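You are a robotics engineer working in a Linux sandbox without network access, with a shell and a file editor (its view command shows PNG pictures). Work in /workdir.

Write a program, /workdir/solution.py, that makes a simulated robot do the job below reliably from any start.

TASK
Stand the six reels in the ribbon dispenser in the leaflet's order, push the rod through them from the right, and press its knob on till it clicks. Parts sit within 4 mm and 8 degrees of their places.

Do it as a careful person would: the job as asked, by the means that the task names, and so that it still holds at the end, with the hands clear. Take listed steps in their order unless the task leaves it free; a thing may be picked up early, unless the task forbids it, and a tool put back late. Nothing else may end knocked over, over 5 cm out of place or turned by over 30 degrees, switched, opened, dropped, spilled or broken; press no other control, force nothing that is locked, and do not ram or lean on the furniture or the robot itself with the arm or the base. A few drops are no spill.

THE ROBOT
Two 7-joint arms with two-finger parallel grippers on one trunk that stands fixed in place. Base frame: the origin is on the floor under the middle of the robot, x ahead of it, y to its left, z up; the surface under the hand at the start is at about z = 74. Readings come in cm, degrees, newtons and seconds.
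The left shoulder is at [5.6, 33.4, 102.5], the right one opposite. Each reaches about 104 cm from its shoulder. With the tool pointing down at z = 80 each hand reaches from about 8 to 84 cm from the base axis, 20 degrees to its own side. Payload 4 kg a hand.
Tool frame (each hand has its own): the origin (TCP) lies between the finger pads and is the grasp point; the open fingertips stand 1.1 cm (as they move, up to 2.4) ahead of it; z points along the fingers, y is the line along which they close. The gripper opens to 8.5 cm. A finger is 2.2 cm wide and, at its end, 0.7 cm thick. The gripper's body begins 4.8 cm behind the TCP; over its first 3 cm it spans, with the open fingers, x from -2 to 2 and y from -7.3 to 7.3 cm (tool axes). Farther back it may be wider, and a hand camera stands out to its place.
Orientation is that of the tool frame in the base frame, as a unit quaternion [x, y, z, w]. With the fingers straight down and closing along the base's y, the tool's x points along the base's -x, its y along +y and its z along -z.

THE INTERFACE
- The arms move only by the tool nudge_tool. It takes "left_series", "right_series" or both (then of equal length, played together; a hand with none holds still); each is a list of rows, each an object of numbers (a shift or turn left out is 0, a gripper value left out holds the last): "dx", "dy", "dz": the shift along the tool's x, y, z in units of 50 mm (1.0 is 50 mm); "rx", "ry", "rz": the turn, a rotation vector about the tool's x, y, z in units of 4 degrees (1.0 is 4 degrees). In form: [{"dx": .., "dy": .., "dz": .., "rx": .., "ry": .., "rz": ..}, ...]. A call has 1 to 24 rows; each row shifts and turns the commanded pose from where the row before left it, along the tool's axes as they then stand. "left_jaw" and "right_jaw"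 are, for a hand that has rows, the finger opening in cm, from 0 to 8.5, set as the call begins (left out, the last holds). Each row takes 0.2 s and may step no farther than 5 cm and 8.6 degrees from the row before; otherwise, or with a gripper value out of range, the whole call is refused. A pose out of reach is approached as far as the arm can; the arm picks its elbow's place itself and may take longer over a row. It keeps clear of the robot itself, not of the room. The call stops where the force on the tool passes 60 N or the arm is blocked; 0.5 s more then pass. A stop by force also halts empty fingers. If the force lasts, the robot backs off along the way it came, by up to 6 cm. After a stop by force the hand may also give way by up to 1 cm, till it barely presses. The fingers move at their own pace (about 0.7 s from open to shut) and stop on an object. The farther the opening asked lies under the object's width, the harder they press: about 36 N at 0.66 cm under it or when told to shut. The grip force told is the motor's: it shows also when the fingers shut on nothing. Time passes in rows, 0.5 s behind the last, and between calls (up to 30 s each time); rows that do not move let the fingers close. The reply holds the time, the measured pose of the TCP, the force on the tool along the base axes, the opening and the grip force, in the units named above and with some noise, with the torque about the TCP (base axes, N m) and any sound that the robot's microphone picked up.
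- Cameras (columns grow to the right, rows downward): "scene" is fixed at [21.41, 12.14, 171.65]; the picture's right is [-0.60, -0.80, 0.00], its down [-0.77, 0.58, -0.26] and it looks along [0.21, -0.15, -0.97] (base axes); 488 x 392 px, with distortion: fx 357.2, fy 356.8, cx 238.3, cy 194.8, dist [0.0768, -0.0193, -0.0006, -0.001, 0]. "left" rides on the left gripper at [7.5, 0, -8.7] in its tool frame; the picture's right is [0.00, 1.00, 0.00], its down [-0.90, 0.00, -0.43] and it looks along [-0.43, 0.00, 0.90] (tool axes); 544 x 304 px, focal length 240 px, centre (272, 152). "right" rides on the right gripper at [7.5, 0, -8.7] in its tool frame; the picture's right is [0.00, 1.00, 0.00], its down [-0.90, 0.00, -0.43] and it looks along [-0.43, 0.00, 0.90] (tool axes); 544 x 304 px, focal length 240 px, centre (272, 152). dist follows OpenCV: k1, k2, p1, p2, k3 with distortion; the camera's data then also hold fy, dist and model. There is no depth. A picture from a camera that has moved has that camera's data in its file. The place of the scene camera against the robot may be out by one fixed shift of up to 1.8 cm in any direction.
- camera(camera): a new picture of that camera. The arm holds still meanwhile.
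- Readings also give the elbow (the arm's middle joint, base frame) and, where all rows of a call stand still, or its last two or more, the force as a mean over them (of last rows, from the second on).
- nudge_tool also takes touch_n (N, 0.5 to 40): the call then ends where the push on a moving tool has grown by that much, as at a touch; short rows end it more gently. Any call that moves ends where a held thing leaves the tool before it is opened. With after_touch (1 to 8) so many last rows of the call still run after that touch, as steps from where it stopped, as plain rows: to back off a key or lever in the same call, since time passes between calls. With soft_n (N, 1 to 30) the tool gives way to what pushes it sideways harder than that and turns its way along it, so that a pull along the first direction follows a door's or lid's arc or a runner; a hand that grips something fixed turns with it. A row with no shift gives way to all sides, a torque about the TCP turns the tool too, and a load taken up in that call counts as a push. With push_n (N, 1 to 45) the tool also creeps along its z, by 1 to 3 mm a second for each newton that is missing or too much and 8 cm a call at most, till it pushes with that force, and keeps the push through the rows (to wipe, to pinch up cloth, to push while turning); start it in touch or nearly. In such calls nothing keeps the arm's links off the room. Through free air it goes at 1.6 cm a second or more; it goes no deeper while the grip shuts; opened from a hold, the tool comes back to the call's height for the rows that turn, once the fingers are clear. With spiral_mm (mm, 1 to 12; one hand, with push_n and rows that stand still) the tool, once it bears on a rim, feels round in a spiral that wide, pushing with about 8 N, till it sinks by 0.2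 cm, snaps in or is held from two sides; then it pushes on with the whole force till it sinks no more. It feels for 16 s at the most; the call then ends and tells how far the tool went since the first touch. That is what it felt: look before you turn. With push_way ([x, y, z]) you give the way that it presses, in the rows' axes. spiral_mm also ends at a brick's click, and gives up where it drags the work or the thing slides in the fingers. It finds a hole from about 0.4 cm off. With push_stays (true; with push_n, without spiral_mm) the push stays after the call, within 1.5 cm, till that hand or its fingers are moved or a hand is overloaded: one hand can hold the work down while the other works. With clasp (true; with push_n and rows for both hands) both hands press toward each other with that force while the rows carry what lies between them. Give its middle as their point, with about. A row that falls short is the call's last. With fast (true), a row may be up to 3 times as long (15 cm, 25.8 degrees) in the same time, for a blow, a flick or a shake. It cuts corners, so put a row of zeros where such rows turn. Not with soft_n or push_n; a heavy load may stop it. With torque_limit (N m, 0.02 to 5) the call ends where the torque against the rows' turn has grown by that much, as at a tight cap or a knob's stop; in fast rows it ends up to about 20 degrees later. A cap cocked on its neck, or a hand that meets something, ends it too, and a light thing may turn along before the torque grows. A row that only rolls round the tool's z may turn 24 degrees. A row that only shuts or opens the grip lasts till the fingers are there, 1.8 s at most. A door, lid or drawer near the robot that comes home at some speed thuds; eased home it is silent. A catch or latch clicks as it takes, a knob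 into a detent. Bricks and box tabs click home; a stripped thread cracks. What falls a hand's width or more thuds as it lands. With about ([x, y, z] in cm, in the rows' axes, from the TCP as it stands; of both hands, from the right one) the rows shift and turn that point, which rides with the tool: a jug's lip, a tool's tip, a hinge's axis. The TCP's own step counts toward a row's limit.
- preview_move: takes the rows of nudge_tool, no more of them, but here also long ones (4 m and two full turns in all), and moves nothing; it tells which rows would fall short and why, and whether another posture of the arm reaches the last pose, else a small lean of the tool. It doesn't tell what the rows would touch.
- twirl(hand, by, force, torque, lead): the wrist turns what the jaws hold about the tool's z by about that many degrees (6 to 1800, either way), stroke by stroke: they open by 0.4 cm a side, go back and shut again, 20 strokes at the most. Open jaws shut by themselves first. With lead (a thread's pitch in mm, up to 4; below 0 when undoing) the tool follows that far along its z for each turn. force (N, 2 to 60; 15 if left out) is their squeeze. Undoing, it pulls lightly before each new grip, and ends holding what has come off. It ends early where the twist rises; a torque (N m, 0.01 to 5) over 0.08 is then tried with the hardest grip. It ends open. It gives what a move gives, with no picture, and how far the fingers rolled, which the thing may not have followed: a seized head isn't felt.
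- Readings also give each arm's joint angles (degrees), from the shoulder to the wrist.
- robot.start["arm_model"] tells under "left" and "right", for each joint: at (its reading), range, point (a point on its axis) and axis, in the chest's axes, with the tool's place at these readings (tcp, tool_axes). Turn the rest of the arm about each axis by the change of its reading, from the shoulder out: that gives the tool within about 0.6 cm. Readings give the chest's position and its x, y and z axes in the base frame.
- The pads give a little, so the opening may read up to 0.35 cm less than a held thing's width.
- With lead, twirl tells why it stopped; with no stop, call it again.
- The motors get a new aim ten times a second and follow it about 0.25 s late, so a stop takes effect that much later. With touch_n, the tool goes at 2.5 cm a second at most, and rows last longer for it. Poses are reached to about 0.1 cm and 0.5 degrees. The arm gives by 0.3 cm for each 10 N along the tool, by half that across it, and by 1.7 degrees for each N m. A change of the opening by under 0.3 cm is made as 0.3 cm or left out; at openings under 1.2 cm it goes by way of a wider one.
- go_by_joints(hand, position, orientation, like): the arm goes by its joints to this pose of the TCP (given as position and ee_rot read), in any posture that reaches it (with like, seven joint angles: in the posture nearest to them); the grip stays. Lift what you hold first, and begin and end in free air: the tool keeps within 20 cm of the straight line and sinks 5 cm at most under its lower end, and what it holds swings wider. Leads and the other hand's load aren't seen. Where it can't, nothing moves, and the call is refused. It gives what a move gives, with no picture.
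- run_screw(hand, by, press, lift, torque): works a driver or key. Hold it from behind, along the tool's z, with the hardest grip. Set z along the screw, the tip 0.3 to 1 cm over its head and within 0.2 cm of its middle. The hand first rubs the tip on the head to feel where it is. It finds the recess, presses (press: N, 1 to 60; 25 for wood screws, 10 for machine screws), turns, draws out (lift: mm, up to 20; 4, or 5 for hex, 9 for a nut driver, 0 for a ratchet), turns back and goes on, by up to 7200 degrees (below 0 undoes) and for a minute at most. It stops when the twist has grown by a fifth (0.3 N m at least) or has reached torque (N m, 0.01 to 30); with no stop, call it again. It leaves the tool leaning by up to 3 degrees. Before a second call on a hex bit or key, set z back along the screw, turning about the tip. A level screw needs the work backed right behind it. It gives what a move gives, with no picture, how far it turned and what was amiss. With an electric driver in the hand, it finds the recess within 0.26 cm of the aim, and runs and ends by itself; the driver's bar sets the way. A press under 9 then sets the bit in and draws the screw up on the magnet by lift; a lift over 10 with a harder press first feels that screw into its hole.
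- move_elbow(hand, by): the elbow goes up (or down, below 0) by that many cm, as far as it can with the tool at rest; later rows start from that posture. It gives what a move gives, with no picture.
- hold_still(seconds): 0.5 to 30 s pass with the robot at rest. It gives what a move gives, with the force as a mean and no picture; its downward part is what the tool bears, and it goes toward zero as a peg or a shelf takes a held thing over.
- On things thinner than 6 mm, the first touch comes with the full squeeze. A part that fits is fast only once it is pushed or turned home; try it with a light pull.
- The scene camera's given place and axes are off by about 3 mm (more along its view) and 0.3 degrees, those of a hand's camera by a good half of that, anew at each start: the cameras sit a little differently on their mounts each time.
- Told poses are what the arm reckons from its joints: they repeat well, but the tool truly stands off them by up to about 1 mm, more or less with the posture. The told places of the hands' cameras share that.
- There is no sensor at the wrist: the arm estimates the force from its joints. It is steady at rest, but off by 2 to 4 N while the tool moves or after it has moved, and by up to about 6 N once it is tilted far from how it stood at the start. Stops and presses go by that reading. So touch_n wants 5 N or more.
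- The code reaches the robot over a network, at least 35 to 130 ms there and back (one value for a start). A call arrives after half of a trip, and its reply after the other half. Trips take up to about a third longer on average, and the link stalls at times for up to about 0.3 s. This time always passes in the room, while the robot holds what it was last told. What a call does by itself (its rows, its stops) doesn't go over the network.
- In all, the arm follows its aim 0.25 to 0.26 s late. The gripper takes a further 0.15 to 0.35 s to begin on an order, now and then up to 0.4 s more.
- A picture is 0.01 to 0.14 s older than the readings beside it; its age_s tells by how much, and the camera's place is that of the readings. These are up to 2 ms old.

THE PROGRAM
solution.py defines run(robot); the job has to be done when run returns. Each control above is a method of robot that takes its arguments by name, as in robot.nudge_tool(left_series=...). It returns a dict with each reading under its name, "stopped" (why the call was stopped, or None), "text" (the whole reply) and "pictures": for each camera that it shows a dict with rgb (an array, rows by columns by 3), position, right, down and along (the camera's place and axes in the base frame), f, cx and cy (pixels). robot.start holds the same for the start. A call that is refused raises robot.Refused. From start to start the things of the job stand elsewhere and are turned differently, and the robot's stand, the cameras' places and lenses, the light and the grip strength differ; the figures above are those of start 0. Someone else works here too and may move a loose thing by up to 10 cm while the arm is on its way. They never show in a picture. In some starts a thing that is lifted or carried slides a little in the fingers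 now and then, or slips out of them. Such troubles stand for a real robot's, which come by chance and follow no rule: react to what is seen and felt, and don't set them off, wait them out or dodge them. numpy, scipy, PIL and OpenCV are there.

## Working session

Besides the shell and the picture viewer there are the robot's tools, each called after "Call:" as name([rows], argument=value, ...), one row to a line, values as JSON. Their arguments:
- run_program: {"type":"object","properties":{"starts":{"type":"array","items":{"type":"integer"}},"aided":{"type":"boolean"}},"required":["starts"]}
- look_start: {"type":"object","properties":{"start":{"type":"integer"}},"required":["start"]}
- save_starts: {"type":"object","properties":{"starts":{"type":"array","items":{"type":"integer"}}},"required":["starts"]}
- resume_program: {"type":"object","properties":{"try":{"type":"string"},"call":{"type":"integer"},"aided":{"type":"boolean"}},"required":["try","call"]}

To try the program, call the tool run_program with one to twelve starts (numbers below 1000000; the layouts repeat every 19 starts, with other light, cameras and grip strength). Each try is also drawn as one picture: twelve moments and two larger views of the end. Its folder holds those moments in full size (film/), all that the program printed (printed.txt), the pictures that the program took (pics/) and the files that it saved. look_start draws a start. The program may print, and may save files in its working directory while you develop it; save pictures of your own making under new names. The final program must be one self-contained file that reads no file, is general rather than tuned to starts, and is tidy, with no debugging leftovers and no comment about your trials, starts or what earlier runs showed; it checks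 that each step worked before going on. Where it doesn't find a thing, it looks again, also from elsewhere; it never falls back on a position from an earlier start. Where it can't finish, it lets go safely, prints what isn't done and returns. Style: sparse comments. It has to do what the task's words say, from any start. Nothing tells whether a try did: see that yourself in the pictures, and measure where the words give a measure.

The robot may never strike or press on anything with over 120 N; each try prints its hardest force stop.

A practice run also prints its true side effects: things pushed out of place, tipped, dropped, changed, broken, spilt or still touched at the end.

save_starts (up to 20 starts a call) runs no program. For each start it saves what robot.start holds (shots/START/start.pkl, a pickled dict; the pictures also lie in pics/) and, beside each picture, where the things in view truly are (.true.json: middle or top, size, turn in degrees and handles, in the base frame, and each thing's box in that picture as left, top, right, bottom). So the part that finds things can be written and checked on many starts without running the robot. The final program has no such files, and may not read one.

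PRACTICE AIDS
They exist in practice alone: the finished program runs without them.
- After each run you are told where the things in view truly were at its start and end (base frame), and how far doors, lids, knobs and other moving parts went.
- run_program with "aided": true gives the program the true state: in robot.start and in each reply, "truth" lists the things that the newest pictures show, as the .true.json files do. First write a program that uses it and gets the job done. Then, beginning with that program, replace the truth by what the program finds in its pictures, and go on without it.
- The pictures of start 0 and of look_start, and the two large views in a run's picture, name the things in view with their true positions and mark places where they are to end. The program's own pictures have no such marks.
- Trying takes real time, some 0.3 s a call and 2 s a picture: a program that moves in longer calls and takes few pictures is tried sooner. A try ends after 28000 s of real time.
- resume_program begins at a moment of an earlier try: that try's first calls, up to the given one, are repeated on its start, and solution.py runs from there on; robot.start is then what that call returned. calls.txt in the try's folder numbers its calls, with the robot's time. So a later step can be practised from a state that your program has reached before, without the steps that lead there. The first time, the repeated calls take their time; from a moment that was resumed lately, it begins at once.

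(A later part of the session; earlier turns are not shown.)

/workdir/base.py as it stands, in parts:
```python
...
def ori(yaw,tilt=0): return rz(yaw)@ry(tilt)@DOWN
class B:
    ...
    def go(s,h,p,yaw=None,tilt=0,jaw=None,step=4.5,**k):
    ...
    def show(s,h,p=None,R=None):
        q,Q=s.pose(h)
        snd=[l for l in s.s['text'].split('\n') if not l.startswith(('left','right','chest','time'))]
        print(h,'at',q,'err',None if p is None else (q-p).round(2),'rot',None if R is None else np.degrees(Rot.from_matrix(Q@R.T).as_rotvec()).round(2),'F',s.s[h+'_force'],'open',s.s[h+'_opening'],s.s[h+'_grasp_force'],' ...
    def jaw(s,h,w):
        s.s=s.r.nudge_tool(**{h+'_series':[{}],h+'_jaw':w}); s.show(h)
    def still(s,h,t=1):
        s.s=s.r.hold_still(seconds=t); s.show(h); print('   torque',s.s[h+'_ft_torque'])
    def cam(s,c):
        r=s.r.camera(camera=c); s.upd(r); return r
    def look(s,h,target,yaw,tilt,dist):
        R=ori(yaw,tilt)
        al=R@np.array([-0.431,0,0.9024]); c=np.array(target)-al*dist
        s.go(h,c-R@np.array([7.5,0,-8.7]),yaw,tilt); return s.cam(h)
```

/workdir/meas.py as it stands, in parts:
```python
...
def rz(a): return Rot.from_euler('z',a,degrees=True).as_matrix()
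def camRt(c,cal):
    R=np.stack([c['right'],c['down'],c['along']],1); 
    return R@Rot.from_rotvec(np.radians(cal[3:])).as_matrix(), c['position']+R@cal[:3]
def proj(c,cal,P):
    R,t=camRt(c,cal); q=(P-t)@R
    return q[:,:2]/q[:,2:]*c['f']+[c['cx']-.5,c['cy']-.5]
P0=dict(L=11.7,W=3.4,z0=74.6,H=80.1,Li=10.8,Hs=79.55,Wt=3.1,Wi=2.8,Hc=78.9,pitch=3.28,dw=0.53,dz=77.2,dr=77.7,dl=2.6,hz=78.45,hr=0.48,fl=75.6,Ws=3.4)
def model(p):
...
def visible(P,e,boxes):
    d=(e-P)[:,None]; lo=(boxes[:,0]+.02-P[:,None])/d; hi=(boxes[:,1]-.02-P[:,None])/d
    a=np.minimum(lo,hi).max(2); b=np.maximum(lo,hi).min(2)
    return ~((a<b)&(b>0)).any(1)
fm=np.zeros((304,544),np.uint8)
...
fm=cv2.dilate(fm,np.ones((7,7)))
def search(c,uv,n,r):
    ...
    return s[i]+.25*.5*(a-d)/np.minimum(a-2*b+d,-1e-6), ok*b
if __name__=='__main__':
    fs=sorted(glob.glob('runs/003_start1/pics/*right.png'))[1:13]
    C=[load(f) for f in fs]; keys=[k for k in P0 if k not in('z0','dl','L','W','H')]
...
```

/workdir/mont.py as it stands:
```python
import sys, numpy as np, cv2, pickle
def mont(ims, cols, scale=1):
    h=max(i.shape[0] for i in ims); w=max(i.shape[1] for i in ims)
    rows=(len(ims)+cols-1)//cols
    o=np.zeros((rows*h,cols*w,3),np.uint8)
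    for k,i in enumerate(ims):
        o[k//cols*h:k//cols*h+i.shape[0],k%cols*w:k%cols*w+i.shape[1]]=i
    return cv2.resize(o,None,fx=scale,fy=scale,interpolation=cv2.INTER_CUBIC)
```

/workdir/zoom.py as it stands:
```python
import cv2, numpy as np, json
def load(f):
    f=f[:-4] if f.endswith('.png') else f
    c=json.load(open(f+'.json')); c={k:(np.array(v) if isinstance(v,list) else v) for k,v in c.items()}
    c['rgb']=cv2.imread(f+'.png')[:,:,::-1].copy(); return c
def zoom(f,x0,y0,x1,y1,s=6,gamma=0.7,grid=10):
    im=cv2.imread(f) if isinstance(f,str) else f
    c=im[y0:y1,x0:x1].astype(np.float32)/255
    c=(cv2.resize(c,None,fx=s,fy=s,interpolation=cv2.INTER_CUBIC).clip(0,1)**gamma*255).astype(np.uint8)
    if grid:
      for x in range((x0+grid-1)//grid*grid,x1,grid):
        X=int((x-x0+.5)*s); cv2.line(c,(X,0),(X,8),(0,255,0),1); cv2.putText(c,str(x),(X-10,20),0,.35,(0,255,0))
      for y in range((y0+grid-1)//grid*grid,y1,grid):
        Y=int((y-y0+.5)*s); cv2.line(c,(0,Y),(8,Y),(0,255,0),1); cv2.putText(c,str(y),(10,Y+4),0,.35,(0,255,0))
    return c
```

View /workdir/pics/m1.png

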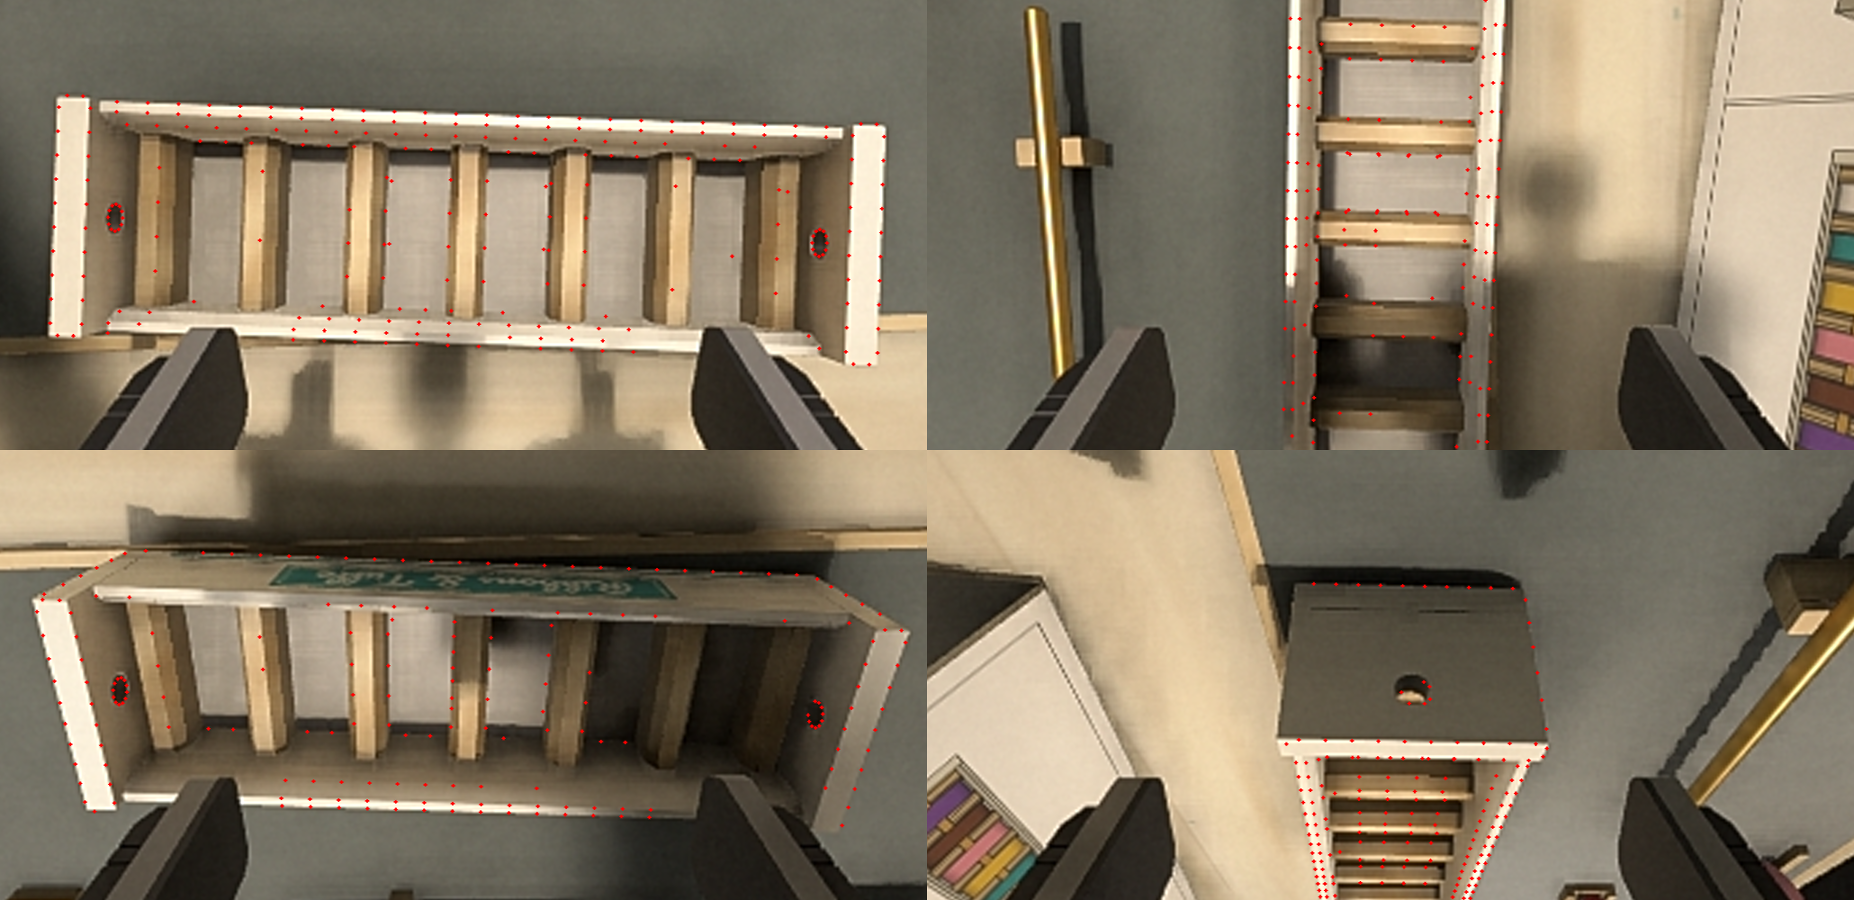

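```bash
cd /workdir; cat > meas2.py <<'E'
from meas import *
fs=sorted(glob.glob('runs/003_start1/pics/*right.png'))[1:13]+['runs/002_start1/pics/005_right.png','runs/002_start1/pics/008_right.png']
C=[load(f) for f in fs]
P0['Hs']=79.55
P,T,tag,bx=model(P0); m=np.isin(tag,['eo','ei','es','ev','eb']); P=P[m];T=T[m]
x=np.r_[51.78,-5.6,-1.9,0,-.05,.14,-.1,.1,0,-.05,np.zeros(6*len(C)),1,0]
def un(x): return x[:4],x[4:10],x[10:-2].reshape(-1,6)
def pj(c,cal,P,x):
    uv=proj(c,cal,P); d=(uv-[271.5,151.5])/239.6
    return d*x[-2]*(1+x[-1]*(d**2).sum(1,keepdims=True))*239.6+[271.5,151.5]
for it,r in enumerate((3,3,2.5,2,2,2)):
    ps,cal,off=un(x); R=rz(ps[2]); t=np.r_[ps[:2],0]; obs=[]
    for c,o in zip(C,off):
        uv=pj(c,cal+o,P@R.T+t,x); d=pj(c,cal+o,(P+.01*T)@R.T+t,x)-uv; d/=np.linalg.norm(d,axis=1)[:,None]; n=np.stack([-d[:,1],d[:,0]],1)
        v=visible(P,(camRt(c,cal)[1]-t)@R,bx)&(uv>4).all(1)&(uv<[539,299]).all(1)
        v[v]&=fm[uv[v,1].astype(int),uv[v,0].astype(int)]==0
        s,g=search(c,uv,n,r); v&=g>3
        obs.append((v,(uv+n*s[:,None])[v],n[v]))
    def res(x):
        ps,cal,off=un(x); Q=P@rz(ps[2]).T+np.r_[ps[:2],0]
        return np.concatenate([((pj(c,cal+o,Q[v],x)-q)*n).sum(1) for c,o,(v,q,n) in zip(C,off,obs)]+[off.ravel()*5,[ps[3]],cal[:3]*2,cal[3:]*2])
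    s=least_squares(res,x,loss='soft_l1',f_scale=.3,max_nfev=8); x=s.x
print(np.median(abs(s.fun)),x[:10].round(3),x[-2:]); ps,cal,off=un(x); print(off.round(2))
R=rz(ps[2]); t=np.r_[ps[:2],0]
def acc(A,Z,line,mk):
    tot=np.zeros(A.shape);cnt=tot+1e-3
    for c,o in zip(C,off):
        gs=[];vs=[]
        L=c['lab']; gx=cv2.Sobel(L,-1,1,0,ksize=1); gy=cv2.Sobel(L,-1,0,1,ksize=1); G=np.sqrt((gx**2+gy**2).sum(2)); G=G/(G+6)
        for l in line:
            Q=mk(A.ravel(),Z.ravel(),l+0*A.ravel()); uv=pj(c,cal+o,Q@R.T+t,x)
            v=map_coordinates(1-fm.astype(float),[uv[:,1],uv[:,0]],order=0)
            tot+=(map_coordinates(G,[uv[:,1],uv[:,0]],order=1)*v).reshape(A.shape); cnt=cnt+v.reshape(A.shape)
    return tot/cnt
import os
def pic(a,name):
    a=(a-a.min())/(a.max()-a.min()); return cv2.applyColorMap((a**1.5*255).astype(np.uint8),cv2.COLORMAP_INFERNO)
Z,A=np.mgrid[80.6:74.2:-.025,-4:4:.025]
a=pic(acc(A,Z,np.linspace(-9,9,8),lambda a,z,l:np.stack([a,l,z],1)),'x')
Z,A=np.mgrid[80.6:74.2:-.025,-12.2:12.2:.025]
b=pic(acc(A,Z,np.linspace(-2,2,4),lambda a,z,l:np.stack([l,a,z],1)),'x')
hs=[]
for y in(-11.7,-10.8,10.8,11.7):
    Z,A=np.mgrid[80.6:74.2:-.025,-2:2:.025]; hs.append(pic(acc(A,Z,[y],lambda a,z,l:np.stack([a,l,z],1)),''))
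im=mont([np.hstack([a]+hs),b],1,1.9)
for k in range(2):
  for z in range(75,81): Y=int(((80.6-z)/.025+.5+k*a.shape[0])*1.9); cv2.line(im,(0,Y),(im.shape[1],Y),(0,120,0),1); cv2.putText(im,str(z),(0,Y),0,.5,(0,255,0))
cv2.imwrite('pics/m1.png',im)
import pickle; pickle.dump((x,fs),open('/tmp/fit.pkl','wb'))
E
python3 meas2.py
```

```text
0.12981467524219303 [ 5.1807e+01 -5.6010e+00 -1.9210e+00  0.0000e+00 -1.1000e-01  1.5800e-01
  4.5000e-02  4.0600e-01  3.0000e-03  3.1000e-02] [0.98540616 0.00312109]
[[-0.01 -0.04  0.   -0.01 -0.01  0.01]
 [ 0.    0.02  0.02 -0.02 -0.    0.01]
 [-0.   -0.02  0.03  0.02  0.01 -0.02]
 [ 0.06 -0.01  0.03  0.02  0.02  0.03]
 [ 0.    0.11 -0.03  0.32  0.    0.05]
 [-0.02 -0.03  0.04  0.03 -0.01 -0.05]
 [-0.   -0.01  0.04 -0.01 -0.01  0.02]
 [-0.04  0.01  0.01 -0.01 -0.01 -0.03]
 [-0.   -0.02 -0.   -0.01 -0.01 -0.01]
 [-0.    0.    0.    0.01 -0.01  0.02]
 [ 0.01  0.07 -0.07  0.14  0.01 -0.  ]
 [-0.    0.01 -0.23 -0.1   0.03 -0.04]
 [-0.   -0.03 -0.02 -0.02  0.01 -0.  ]
 [-0.    0.02 -0.   -0.05 -0.02  0.01]]
```

View /workdir/pics/m1.png

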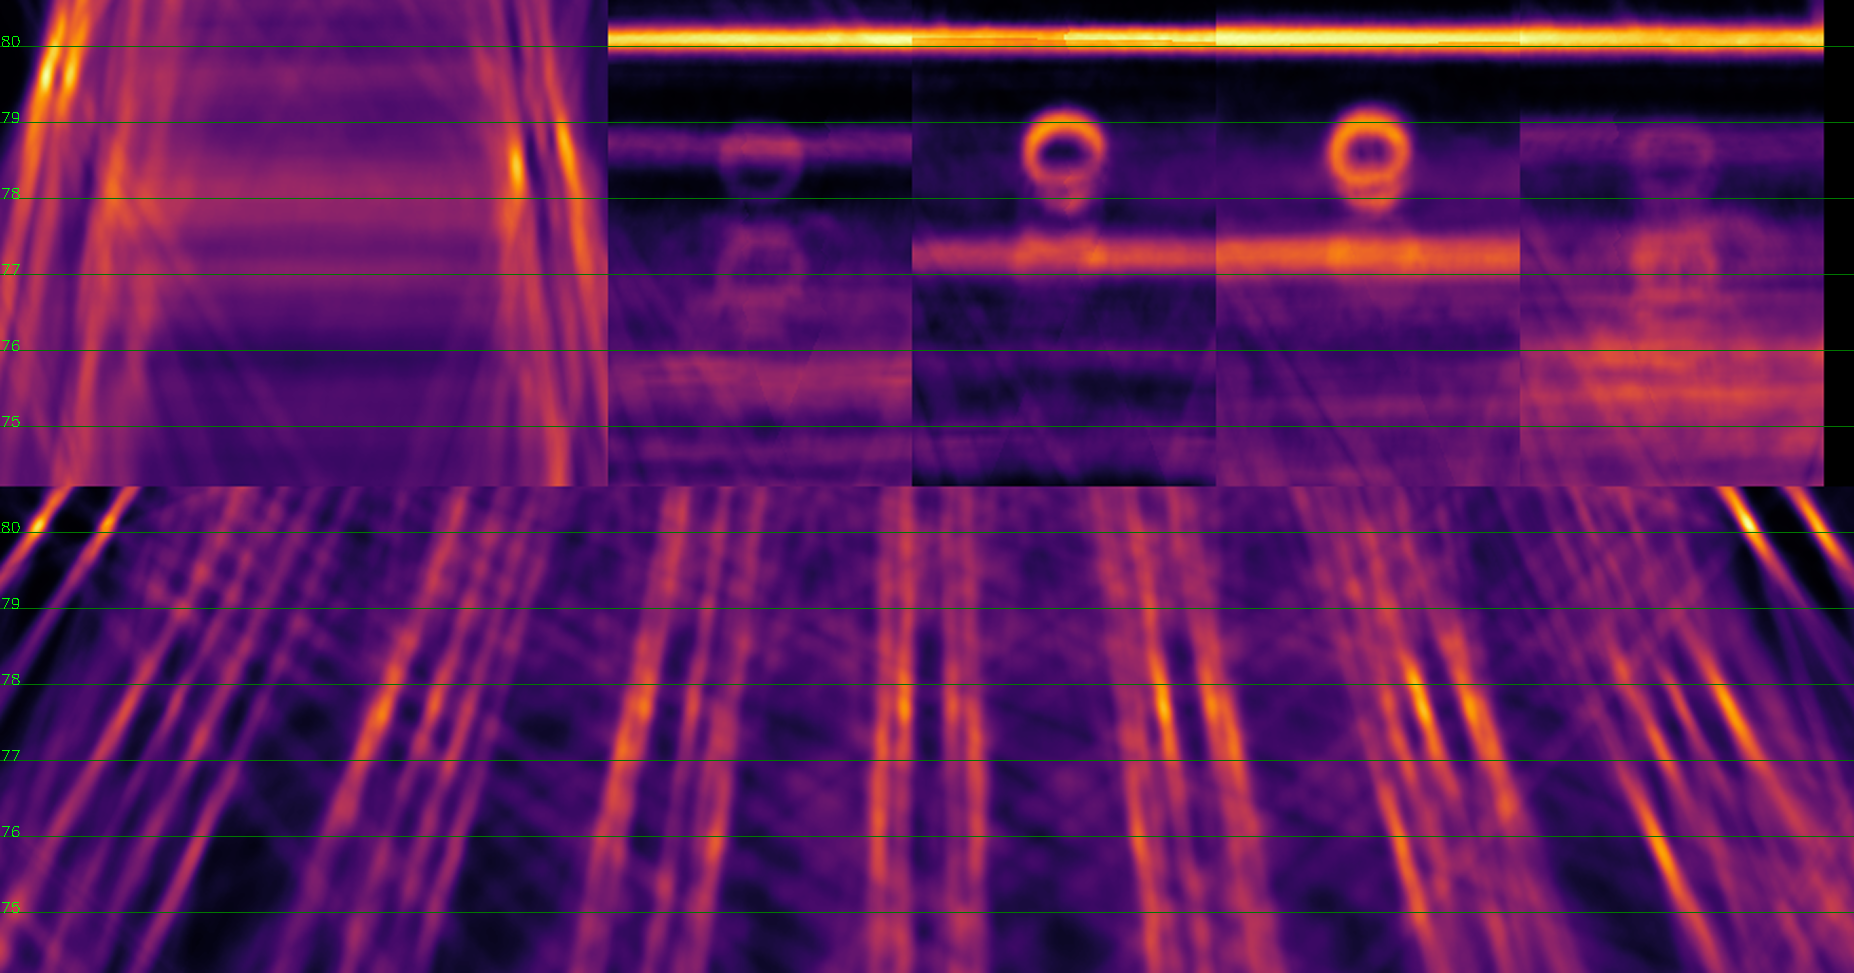

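```bash
cd /workdir; cat > meas3.py <<'E'
from meas import *
import json
def truth(i):
    T={}
    for c in ['scene','left','right']:
        for t in json.load(open(f'shots/{i}/pics/000_{c}.true.json'))['things']: T[t['name']]=t
    d=np.array(T['teal tulle reel']['centre'])-np.array(T['yellow satin reel']['centre'])
    return T,np.degrees(np.arctan2(d[1],d[0]))-90
if __name__=='__main__':
  for i in range(19):
    T,a=truth(i); c=load(f'shots/{i}/pics/000_right.png'); B=np.array(T['reel project board']['centre']); B[2]=74.6
    def rect(w,l):
        t=np.linspace(-.95,.95,40); o=np.ones(40)
        return np.vstack([np.stack([s*w*o,l*t,0*o],1) for s in(1,-1)]+[np.stack([w*t,s*l*o,0*o],1) for s in(1,-1)]),np.repeat([[0,1,0],[1,0,0]],80,0)
    P,Tn=rect(14.5,29.5); x=np.zeros(6)
    for r in (4,3,2,2):
        Q=P@rz(a).T+B; uv=proj(c,x,Q); d=proj(c,x,Q+.01*Tn@rz(a).T)-uv; d/=np.linalg.norm(d,axis=1)[:,None]; n=np.stack([-d[:,1],d[:,0]],1)
        v=(uv>4).all(1)&(uv<[539,299]).all(1); v[v]&=fm[uv[v,1].astype(int),uv[v,0].astype(int)]==0
        s,g=search(c,uv,n,r); v&=g>5; q=uv+n*s[:,None]
        s=least_squares(lambda x:np.r_[((proj(c,x,Q)-q)*n).sum(1)[v],x[:2]*2,x[2]*.3,x[3:]*3],x,loss='cauchy',f_scale=.3); x=s.x
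    print(i,v.sum(),np.median(abs(s.fun)).round(2),x.round(2),'dist',((B-c['position'])@c['along']).round(1))
E
python3 meas3.py;  python3 -c "
from zoom import *
from mont import mont
a=zoom('runs/002_start1/pics/015_right.png',200,120,350,185,6)
b=zoom('runs/002_start1/pics/024_left.png',0,120,150,185,6)
c=zoom('runs/002_start1/pics/024_left.png',200,120,350,185,6)
d=zoom('runs/002_start1/pics/019_right.png',130,60,280,125,6)
e=zoom('runs/002_start1/pics/027_left.png',200,115,350,180,6)
f=zoom('runs/002_start1/pics/032_left.png',50,5,200,70,6)
cv2.imwrite('pics/m1.png',mont([a,b,c,d,e,f],2))
"
```

```text
0 125 0.06 [ 0.12  0.01 -0.42 -0.04 -0.1   0.03] dist 40.2
1 84 0.05 [-0.11  0.11 -0.31  0.01 -0.07  0.08] dist 34.6
2 90 0.06 [ 0.24  0.09 -0.41 -0.04  0.07 -0.05] dist 32.5
3 80 0.09 [ 0.09  0.37  0.07 -0.02  0.04 -0.05] dist 37.0
4 79 0.15 [-0.24  0.1  -0.04 -0.1  -0.05 -0.04] dist 38.6
5 104 0.08 [-0.01  0.35 -0.12 -0.11 -0.02  0.22] dist 44.0
6 96 0.08 [-0.01  0.21 -0.3  -0.12  0.02  0.03] dist 32.2
7 107 0.1 [ 0.2  -0.17 -0.32  0.04 -0.15 -0.02] dist 44.6
8 148 0.14 [ 0.03 -0.18 -0.49 -0.05 -0.    0.02] dist 44.0
9 124 0.09 [ 0.42  0.02 -0.15 -0.25 -0.07  0.05] dist 43.9
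10 93 0.08 [ 0.01  0.14 -0.37 -0.05 -0.   -0.24] dist 42.4
11 99 0.09 [ 0.   -0.04 -0.17 -0.1  -0.02 -0.08] dist 39.1
12 73 0.11 [ 0.1   0.18 -0.46 -0.02  0.04  0.08] dist 34.7
13 86 0.08 [-0.2   0.14 -0.37 -0.15 -0.05 -0.16] dist 38.5
14 80 0.13 [ 0.12  0.1  -0.72 -0.07 -0.02 -0.49] dist 36.7
15 50 0.17 [ 0.01 -0.06 -0.26  0.04  0.01  0.17] dist 30.9
16 136 0.12 [-0.   -0.13 -0.46  0.   -0.16 -0.13] dist 48.0
17 65 0.1 [-0.04  0.17  0.12  0.01 -0.32  0.12] dist 31.4
18 130 0.14 [ 0.35 -0.3  -0.61 -0.12 -0.21 -0.26] dist 41.3
```

View /workdir/pics/m1.png

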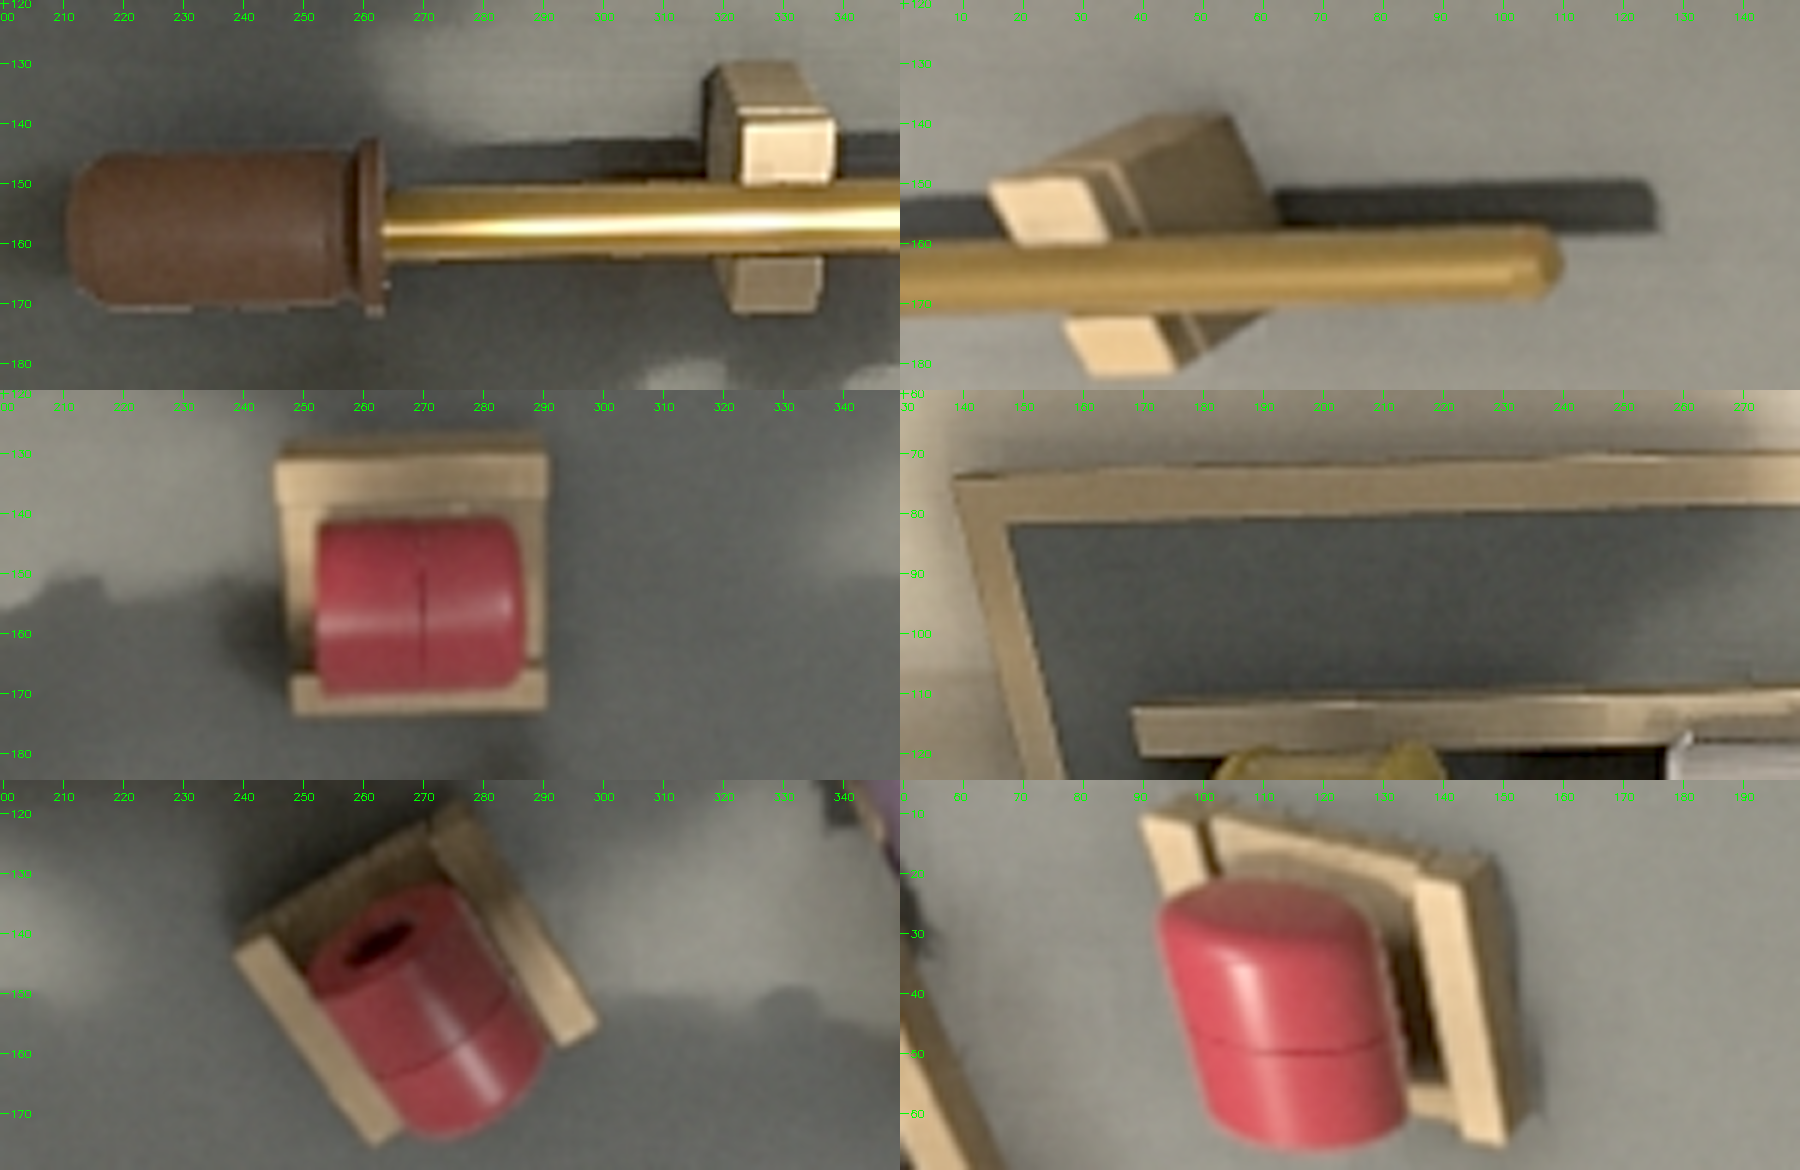

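```bash
cd /workdir; python3 -c "
from zoom import *
from mont import mont
fs=['shots/0/pics/000_left.png','shots/4/pics/000_left.png','shots/5/pics/000_right.png','shots/8/pics/000_right.png']
ims=[zoom(f,90,175,210,295,5,.5) for f in fs[:3]]+[zoom(f,335,175,455,295,5,.5) for f in fs[1:]]
cv2.imwrite('pics/m1.png',mont(ims,3))
"
```

```text
(no output)
```

View /workdir/pics/m1.png

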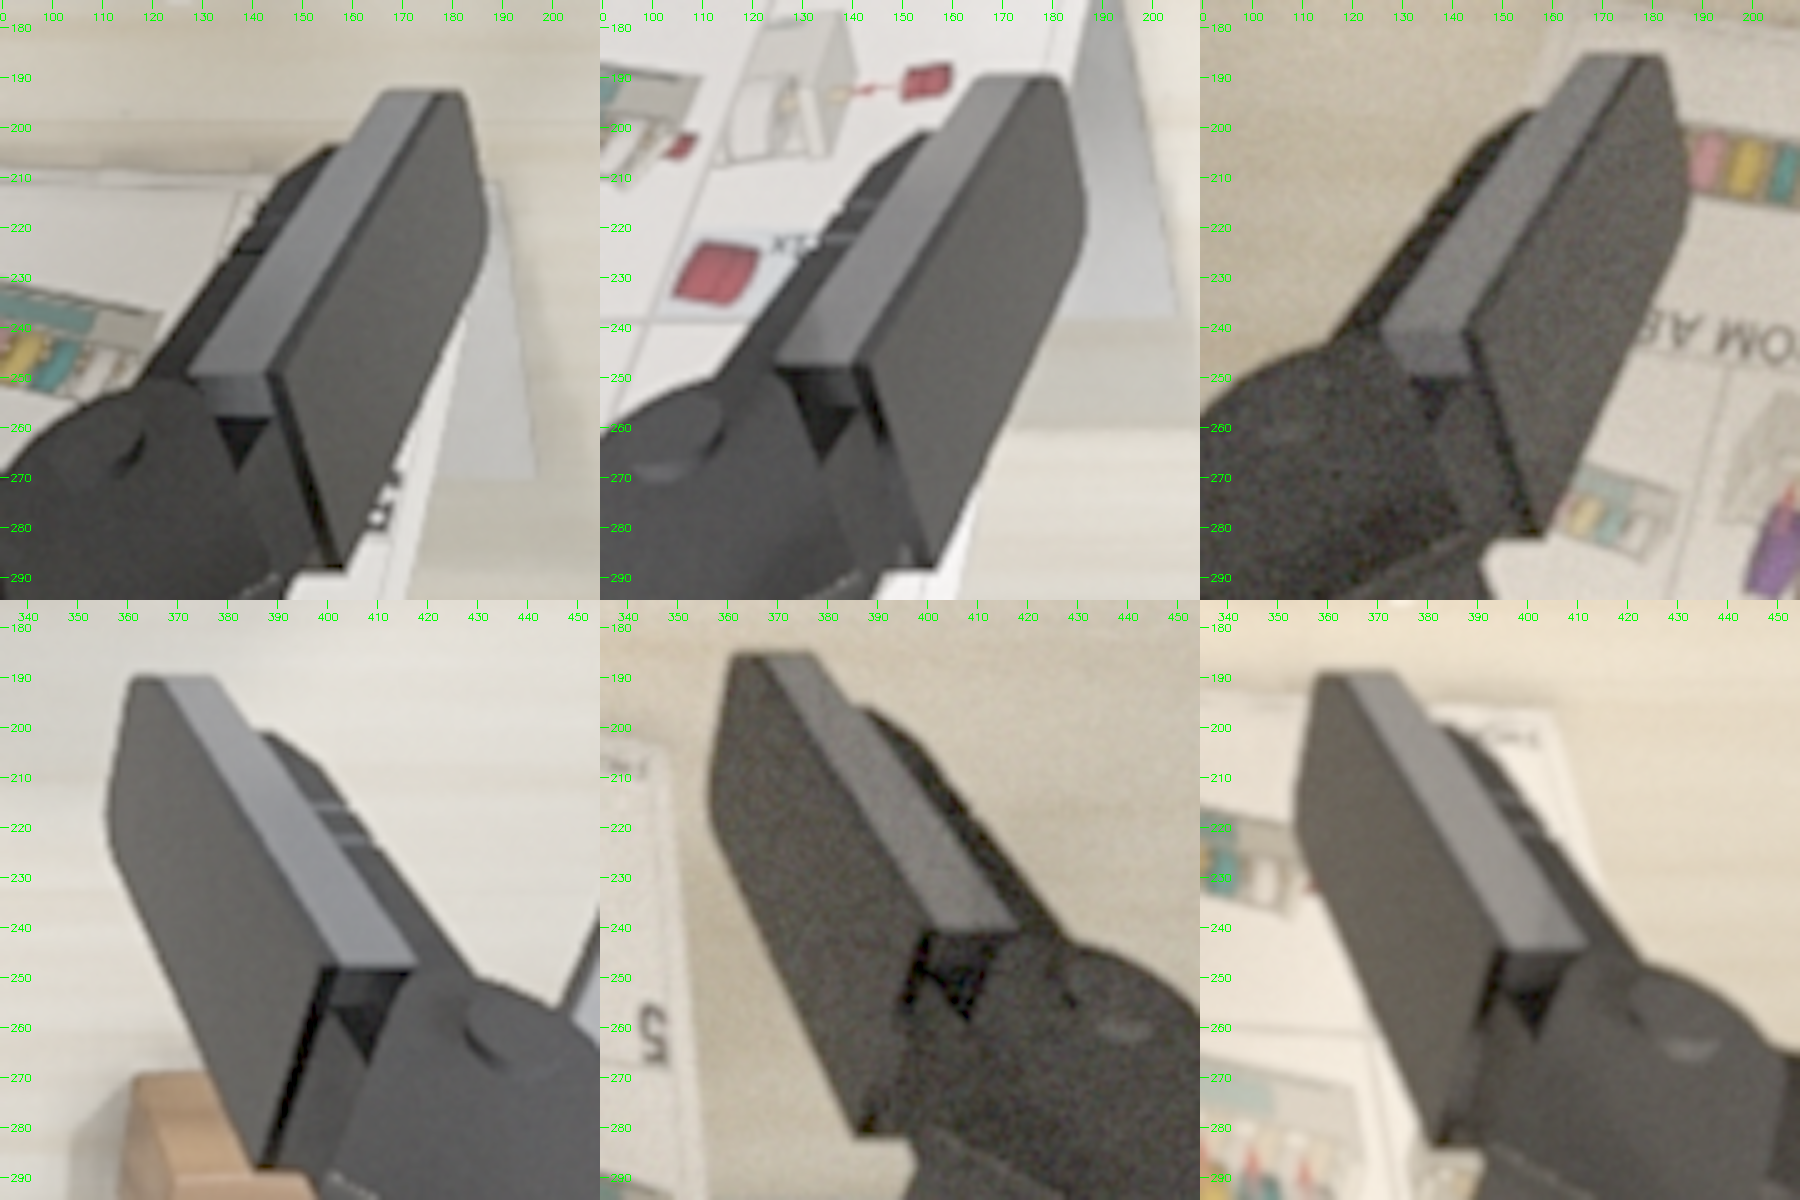

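```bash
cd /workdir; cat > meas4.py <<'E'
from meas import *
import pickle
fs=[f'shots/{i}/pics/000_{h}.png' for i in range(19) for h in('right','left')]
C=[load(f) for f in fs]
o=[]
for i in range(19):
    s=pickle.load(open(f'shots/{i}/start.pkl','rb'))
    for h in('right','left'):
        m=s['arm_model'][h]; R=np.array(m['tool_axes']).T; c=s['pictures'][h]
        o.append(np.r_[(c['position']-s[h+'_position'])@R,c['along']@R])
print(np.mean(o,0),np.std(o,0))
o=np.mean(o,0)
for c in C: c.update(position=np.array([7.52,0,-8.76]),right=np.array([0,1.,0]),down=np.array([-.90259,0,-.43051]),along=np.array([-.43051,0,.90259]))
for c in C: c.update(position=o[:3]*[1,0,1])
P0=np.array([4.265,1.1,1.1,1.0,5.0,-2.65])
def model(p):
    y,x,z,z2,yo,zb=p; P=[];T=[];G=[]
    for s in(1,-1):
        for k,(a,b,n) in enumerate([([-x,y,-2.4],[-x,y,.5],14),([-.6,y,z],[.6,y,z],8),([1.,y+.15,z2],[1.,y+.6,z2],5),([x,yo,.25],[x,yo,.7],3),([-x,y+.1,zb],[-x,y+.4,zb],4)]):
            a=np.array(a)*[1,s,1];b=np.array(b)*[1,s,1]; P.append(np.linspace(a,b,n)); T.append(np.tile(b-a,(n,1))); G+=[k]*n
    return np.vstack(P),np.vstack(T),np.array(G)
p=P0.copy(); X=np.zeros((len(C),7))
def pj(c,x,P): return (proj(c,x[:6],P)-[271.5,151.5])*(1+x[6]/100)+[271.5,151.5]
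for it,r in enumerate((7,5,4,3,2,2,2,2,2)):
    P,T,G=model(p); obs=[]
    for k,c in enumerate(C):
        uv=pj(c,X[k],P); d=pj(c,X[k],P+.01*T)-uv; d/=np.linalg.norm(d,axis=1)[:,None]; n=np.stack([-d[:,1],d[:,0]],1)
        s,g=search(c,uv,n,r); v=g>3; q=uv+n*s[:,None]; obs.append((v,q,n))
    def res(y):
        P=model(y[:6])[0]; X=y[6:].reshape(-1,7)
        return np.concatenate([((pj(c,x,P)-q)*n).sum(1)[v] for c,x,(v,q,n) in zip(C,X,obs)]+[(X*[1,1,1,1.5,1.5,1.5,.2]).ravel(),X.mean(0)*30,(y[:6]-P0)*3])
    s=least_squares(res,np.r_[p,X.ravel()],loss='soft_l1',f_scale=.3,max_nfev=5); p=s.x[:6]; X=s.x[6:].reshape(-1,7)
    print(np.median(abs(s.fun)).round(3),p.round(3))
np.set_printoptions(suppress=True)
print(X[:8].round(3)); print(X.std(0).round(3))
E
python3 meas4.py
```

```text
[ 7.50771045e+00  1.37276316e-03 -8.68291708e+00 -4.30375628e-01
  6.20992105e-05  9.02662971e-01] [0.05266038 0.04516846 0.09855341 0.0007015  0.00097514 0.00033384]
0.463 [ 4.251  1.081  1.081  0.924  4.931 -2.676]
0.327 [ 4.242  1.023  1.09   0.936  4.937 -2.567]
0.226 [ 4.254  1.069  1.096  0.935  4.937 -2.649]
0.173 [ 4.245  1.045  1.087  0.932  4.94  -2.593]
0.15 [ 4.25   1.056  1.099  0.935  4.935 -2.636]
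0.128 [ 4.249  1.051  1.098  0.938  4.94  -2.624]
0.122 [ 4.249  1.05   1.097  0.936  4.941 -2.612]
0.115 [ 4.257  1.066  1.112  0.935  4.928 -2.607]
0.116 [ 4.258  1.066  1.111  0.934  4.93  -2.608]
[[-0.034  0.006 -0.105 -0.014 -0.022 -0.11  -0.012]
 [ 0.11  -0.214 -0.1    0.047  0.034  0.061 -0.004]
 [-0.091  0.001 -0.056 -0.002 -0.025 -0.001 -0.011]
 [ 0.022 -0.14  -0.093  0.035  0.014  0.033  0.003]
 [ 0.216  0.02  -0.138 -0.041  0.078  0.034 -0.026]
 [-0.035 -0.146  0.005 -0.003 -0.012 -0.006 -0.02 ]
 [ 0.064  0.15   0.22  -0.031  0.015 -0.101  0.022]
 [-0.008 -0.03  -0.131 -0.011 -0.035 -0.075 -0.017]]
[0.102 0.102 0.155 0.032 0.054 0.092 0.022]
```

```bash
cd /workdir; cat > /tmp/a.py <<'E'
import pickle,numpy as np
from scipy.spatial.transform import Rotation as Rot
np.set_printoptions(suppress=True,linewidth=150)
Rc=np.array([[0,1,0],[-.90266,0,-.43038],[-.43038,0,.90266]]).T
for i in range(5):
    s=pickle.load(open(f'shots/{i}/start.pkl','rb'))
    for h in('right','left'):
        m=s['arm_model'][h]; R=np.array(m['tool_axes']).T; c=s['pictures'][h]
        t=(c['position']-s[h+'_position'])@R; Q=R.T@np.stack([c['right'],c['down'],c['along']],1)
        print(i,h,((t-[7.508,0,-8.683])@Rc).round(3),np.degrees(Rot.from_matrix(Rc.T@Q).as_rotvec()).round(3),(np.array(m['tcp'])+s['chest position']-s[h+'_position']).round(2))
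E
python3 /tmp/a.py; for f in runs/00[23]_start1/pics/000_right.json shots/1/pics/000_right.json; do cat $f; echo; done
```

```text
0 right [-0.063 -0.053  0.08 ] [0.019 0.024 0.001] [0.   0.01 0.  ]
0 left [-0.004  0.033 -0.078] [0.024 0.    0.001] [-0.   -0.01 -0.01]
1 right [0.045 0.02  0.084] [ 0.114 -0.041 -0.031] [ 0.01 -0.03  0.02]
1 left [ 0.01   0.027 -0.076] [ 0.102 -0.05  -0.032] [-0.   -0.01 -0.01]
2 right [0.009 0.049 0.142] [-0.     0.017  0.04 ] [-0.02 -0.01  0.  ]
2 left [ 0.018  0.033 -0.093] [-0.009  0.04   0.027] [-0.01 -0.01  0.  ]
3 right [-0.015 -0.076  0.028] [-0.007  0.022 -0.115] [ 0.   -0.01  0.  ]
3 left [-0.006  0.054 -0.056] [-0.038  0.012 -0.119] [ 0.03 -0.01 -0.01]
4 right [-0.03  -0.124  0.06 ] [ 0.014  0.14  -0.022] [-0.01 -0.01  0.01]
4 left [ 0.008  0.04  -0.081] [0.054 0.152 0.014] [0.02 0.   0.  ]
{"position": [37.91, -7.52, 111.5], "right": [0.0001, 1.0, -0.0001], "down": [0.9032, -0.0001, 0.4292], "along": [0.4292, -0.0001, -0.9032], "f": 239.6, "cx": 272.0, "cy": 152.0, "age_s": 0.031}
{"position": [37.91, -7.52, 111.5], "right": [0.0001, 1.0, -0.0001], "down": [0.9032, -0.0001, 0.4292], "along": [0.4292, -0.0001, -0.9032], "f": 239.6, "cx": 272.0, "cy": 152.0, "age_s": 0.031}
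{"position": [37.91, -7.52, 111.5], "right": [0.0001, 1.0, -0.0001], "down": [0.9032, -0.0001, 0.4292], "along": [0.4292, -0.0001, -0.9032], "f": 239.6, "cx": 272.0, "cy": 152.0, "age_s": 0.031}
```

```bash
cd /workdir; cat > /tmp/a.py <<'E'
import sys; sys.path.insert(0,'/workdir')
from meas3 import *
def rect(i,z,cam='scene'):
    T,a=truth(i); c=load(f'shots/{i}/pics/000_{cam}.png'); B=np.array(T['reel project board']['centre'])
    X,Y=np.mgrid[70:-60:-.25,90:-110:-.25]
    P=np.stack([X,Y,0*X],-1).reshape(-1,3)@rz(a).T+[B[0],B[1],z]
    R=np.stack([c['right'],c['down'],c['along']],1); q=(P-c['position'])@R; d=q[:,:2]/np.maximum(q[:,2:],1); r=(d**2).sum(1,keepdims=True); k=c['dist']
    uv=d*(1+k[0]*r+k[1]*r*r)*c['f']+[c['cx'],c['cy']]; uv[r[:,0]>1.3]=-5
    im=cv2.remap(c['rgb'][:,:,::-1].copy(),uv[:,0].reshape(X.shape).astype(np.float32),uv[:,1].reshape(X.shape).astype(np.float32),1)
    for y in range(-100,90,20): u=int((90-y)*4); cv2.line(im,(u,0),(u,520),(0,200,0),1); cv2.putText(im,str(y),(u,12),0,.45,(0,0,255))
    for x in range(-40,70,20): v=int((70-x)*4); cv2.line(im,(0,v),(800,v),(0,200,0),1); cv2.putText(im,str(x),(0,v),0,.45,(0,0,255))
    return im
cv2.imwrite('pics/m1.png',mont([rect(4,74),rect(4,0),rect(7,74),rect(7,0)],2))
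E
python3 /tmp/a.py
```

```text
(no output)
```

View /workdir/pics/m1.png

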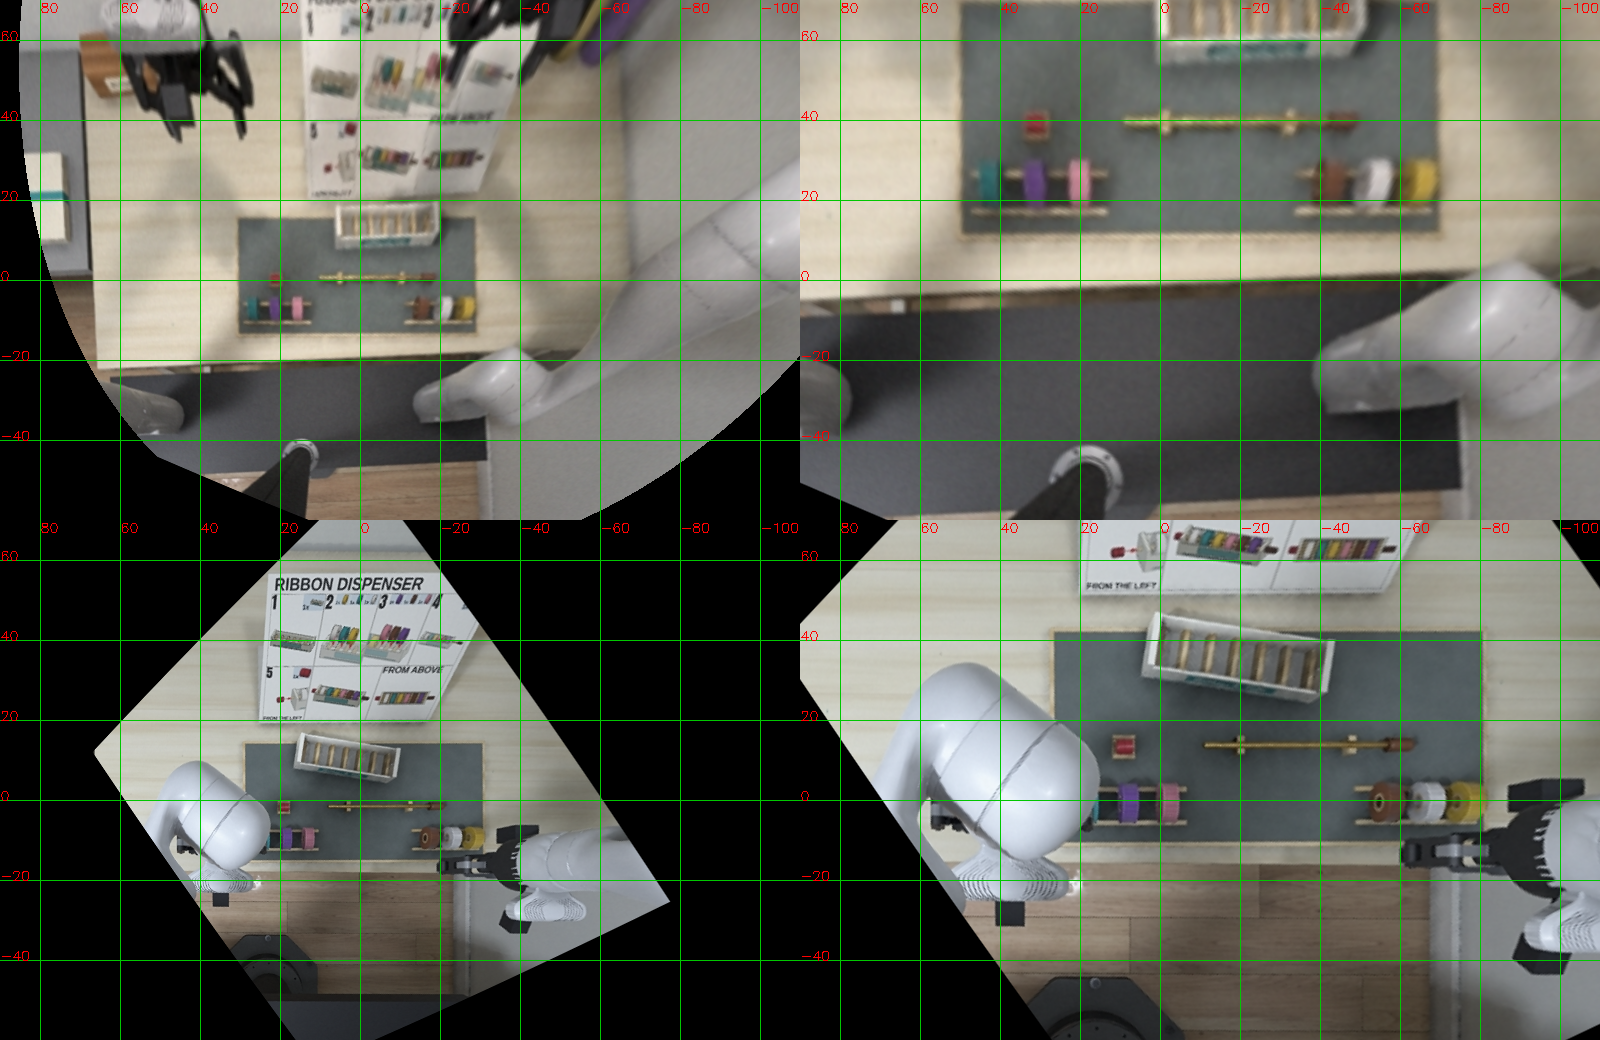

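```bash
cd /workdir; sed -i "s/'j7',s.s\[h+'_joint angles'\]\[6\]/'j7',s.s[h+'_joint angles'][6],'el',s.s[h+'_elbow']/" base.py; cat base.py > solution.py; cat >> solution.py <<'E'
def run(robot):
    b=B(robot); T=b.T
    D=np.array(T['ribbon dispenser']['centre'])
    b.go('right',[45,-38,100],0)
    b.go('left',[45,30,100],0)
    last=None
    for k,col in enumerate(['white','teal','yellow','pink','brown','purple']):
        C=np.array([t for n,t in T.items() if n.startswith(col)][0]['centre'])
        h='left' if C[1]>-9 else 'right'
        if last and last!=h: b.go(last,[45,30 if last=='left' else -38,100],0)
        last=h
        b.go(h,[C[0]+2,C[1],88],0,jaw=8.5)
        b.cam(h)
        b.go(h,[C[0],C[1],84],0,jaw=4)
        b.go(h,[C[0],C[1],80.8],0,step=1.5)
        b.cam(h)
        b.jaw(h,1.3)
        b.go(h,[C[0],C[1],88],0,step=2)
        b.cam(h)
        y=D[1]+(2.5-k)*3.3
        b.go(h,[D[0],y,88.5],0,step=3)
        b.cam(h)
        b.go(h,[D[0],y,83.1],0,step=1,touch_n=8)
        b.jaw(h,2.5)
        b.go(h,[D[0],y,88],0,step=2)
        b.jaw(h,8.5)
        b.cam(h)
        print(col,[t for n,t in T.items() if n.startswith(col)][0],y)
    b.go('left',[45,30,100],0)
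    h='right'
    b.look(h,D,0,20,22)
    Rd=np.array(T['dispenser rod']['centre']); G=Rd+[0,-14+1.5,0]
    z=ori(-270,-25)[:,2]
    b.go(h,G+[0,0,15],-270,-25)
    b.cam(h)
    b.go(h,G-z*0.9+[0,0,4],-270,-25,jaw=3.5)
    b.cam(h)
    b.go(h,G-z*0.9,-270,-25,step=1,touch_n=8)
    b.cam(h)
    b.jaw(h,0)
    b.cam(h)
    b.go(h,G-z*0.9+[0,0,3],-270,-25,step=1)
    b.cam(h); print(T['dispenser rod'])
    b.still(h,10)
    b.cam(h); print(T['dispenser rod'])
    H=np.array([D[0],D[1]-11.7-26.5-1,78.5])
    b.go(h,[G[0],H[1],80.5],-270,-25,step=2)
    b.go(h,H-z*.9,-270,-25,step=2)
    b.cam(h); print(T['dispenser rod'])
    b.look('left',D+[0,-14,1],0,10,20)
    b.look('left',D+[0,-14,1],0,-20,18)
    b.look('left',D+[0,-10,1],90,0,18)
    b.cam('scene')
E
```

```text
(no output)
```

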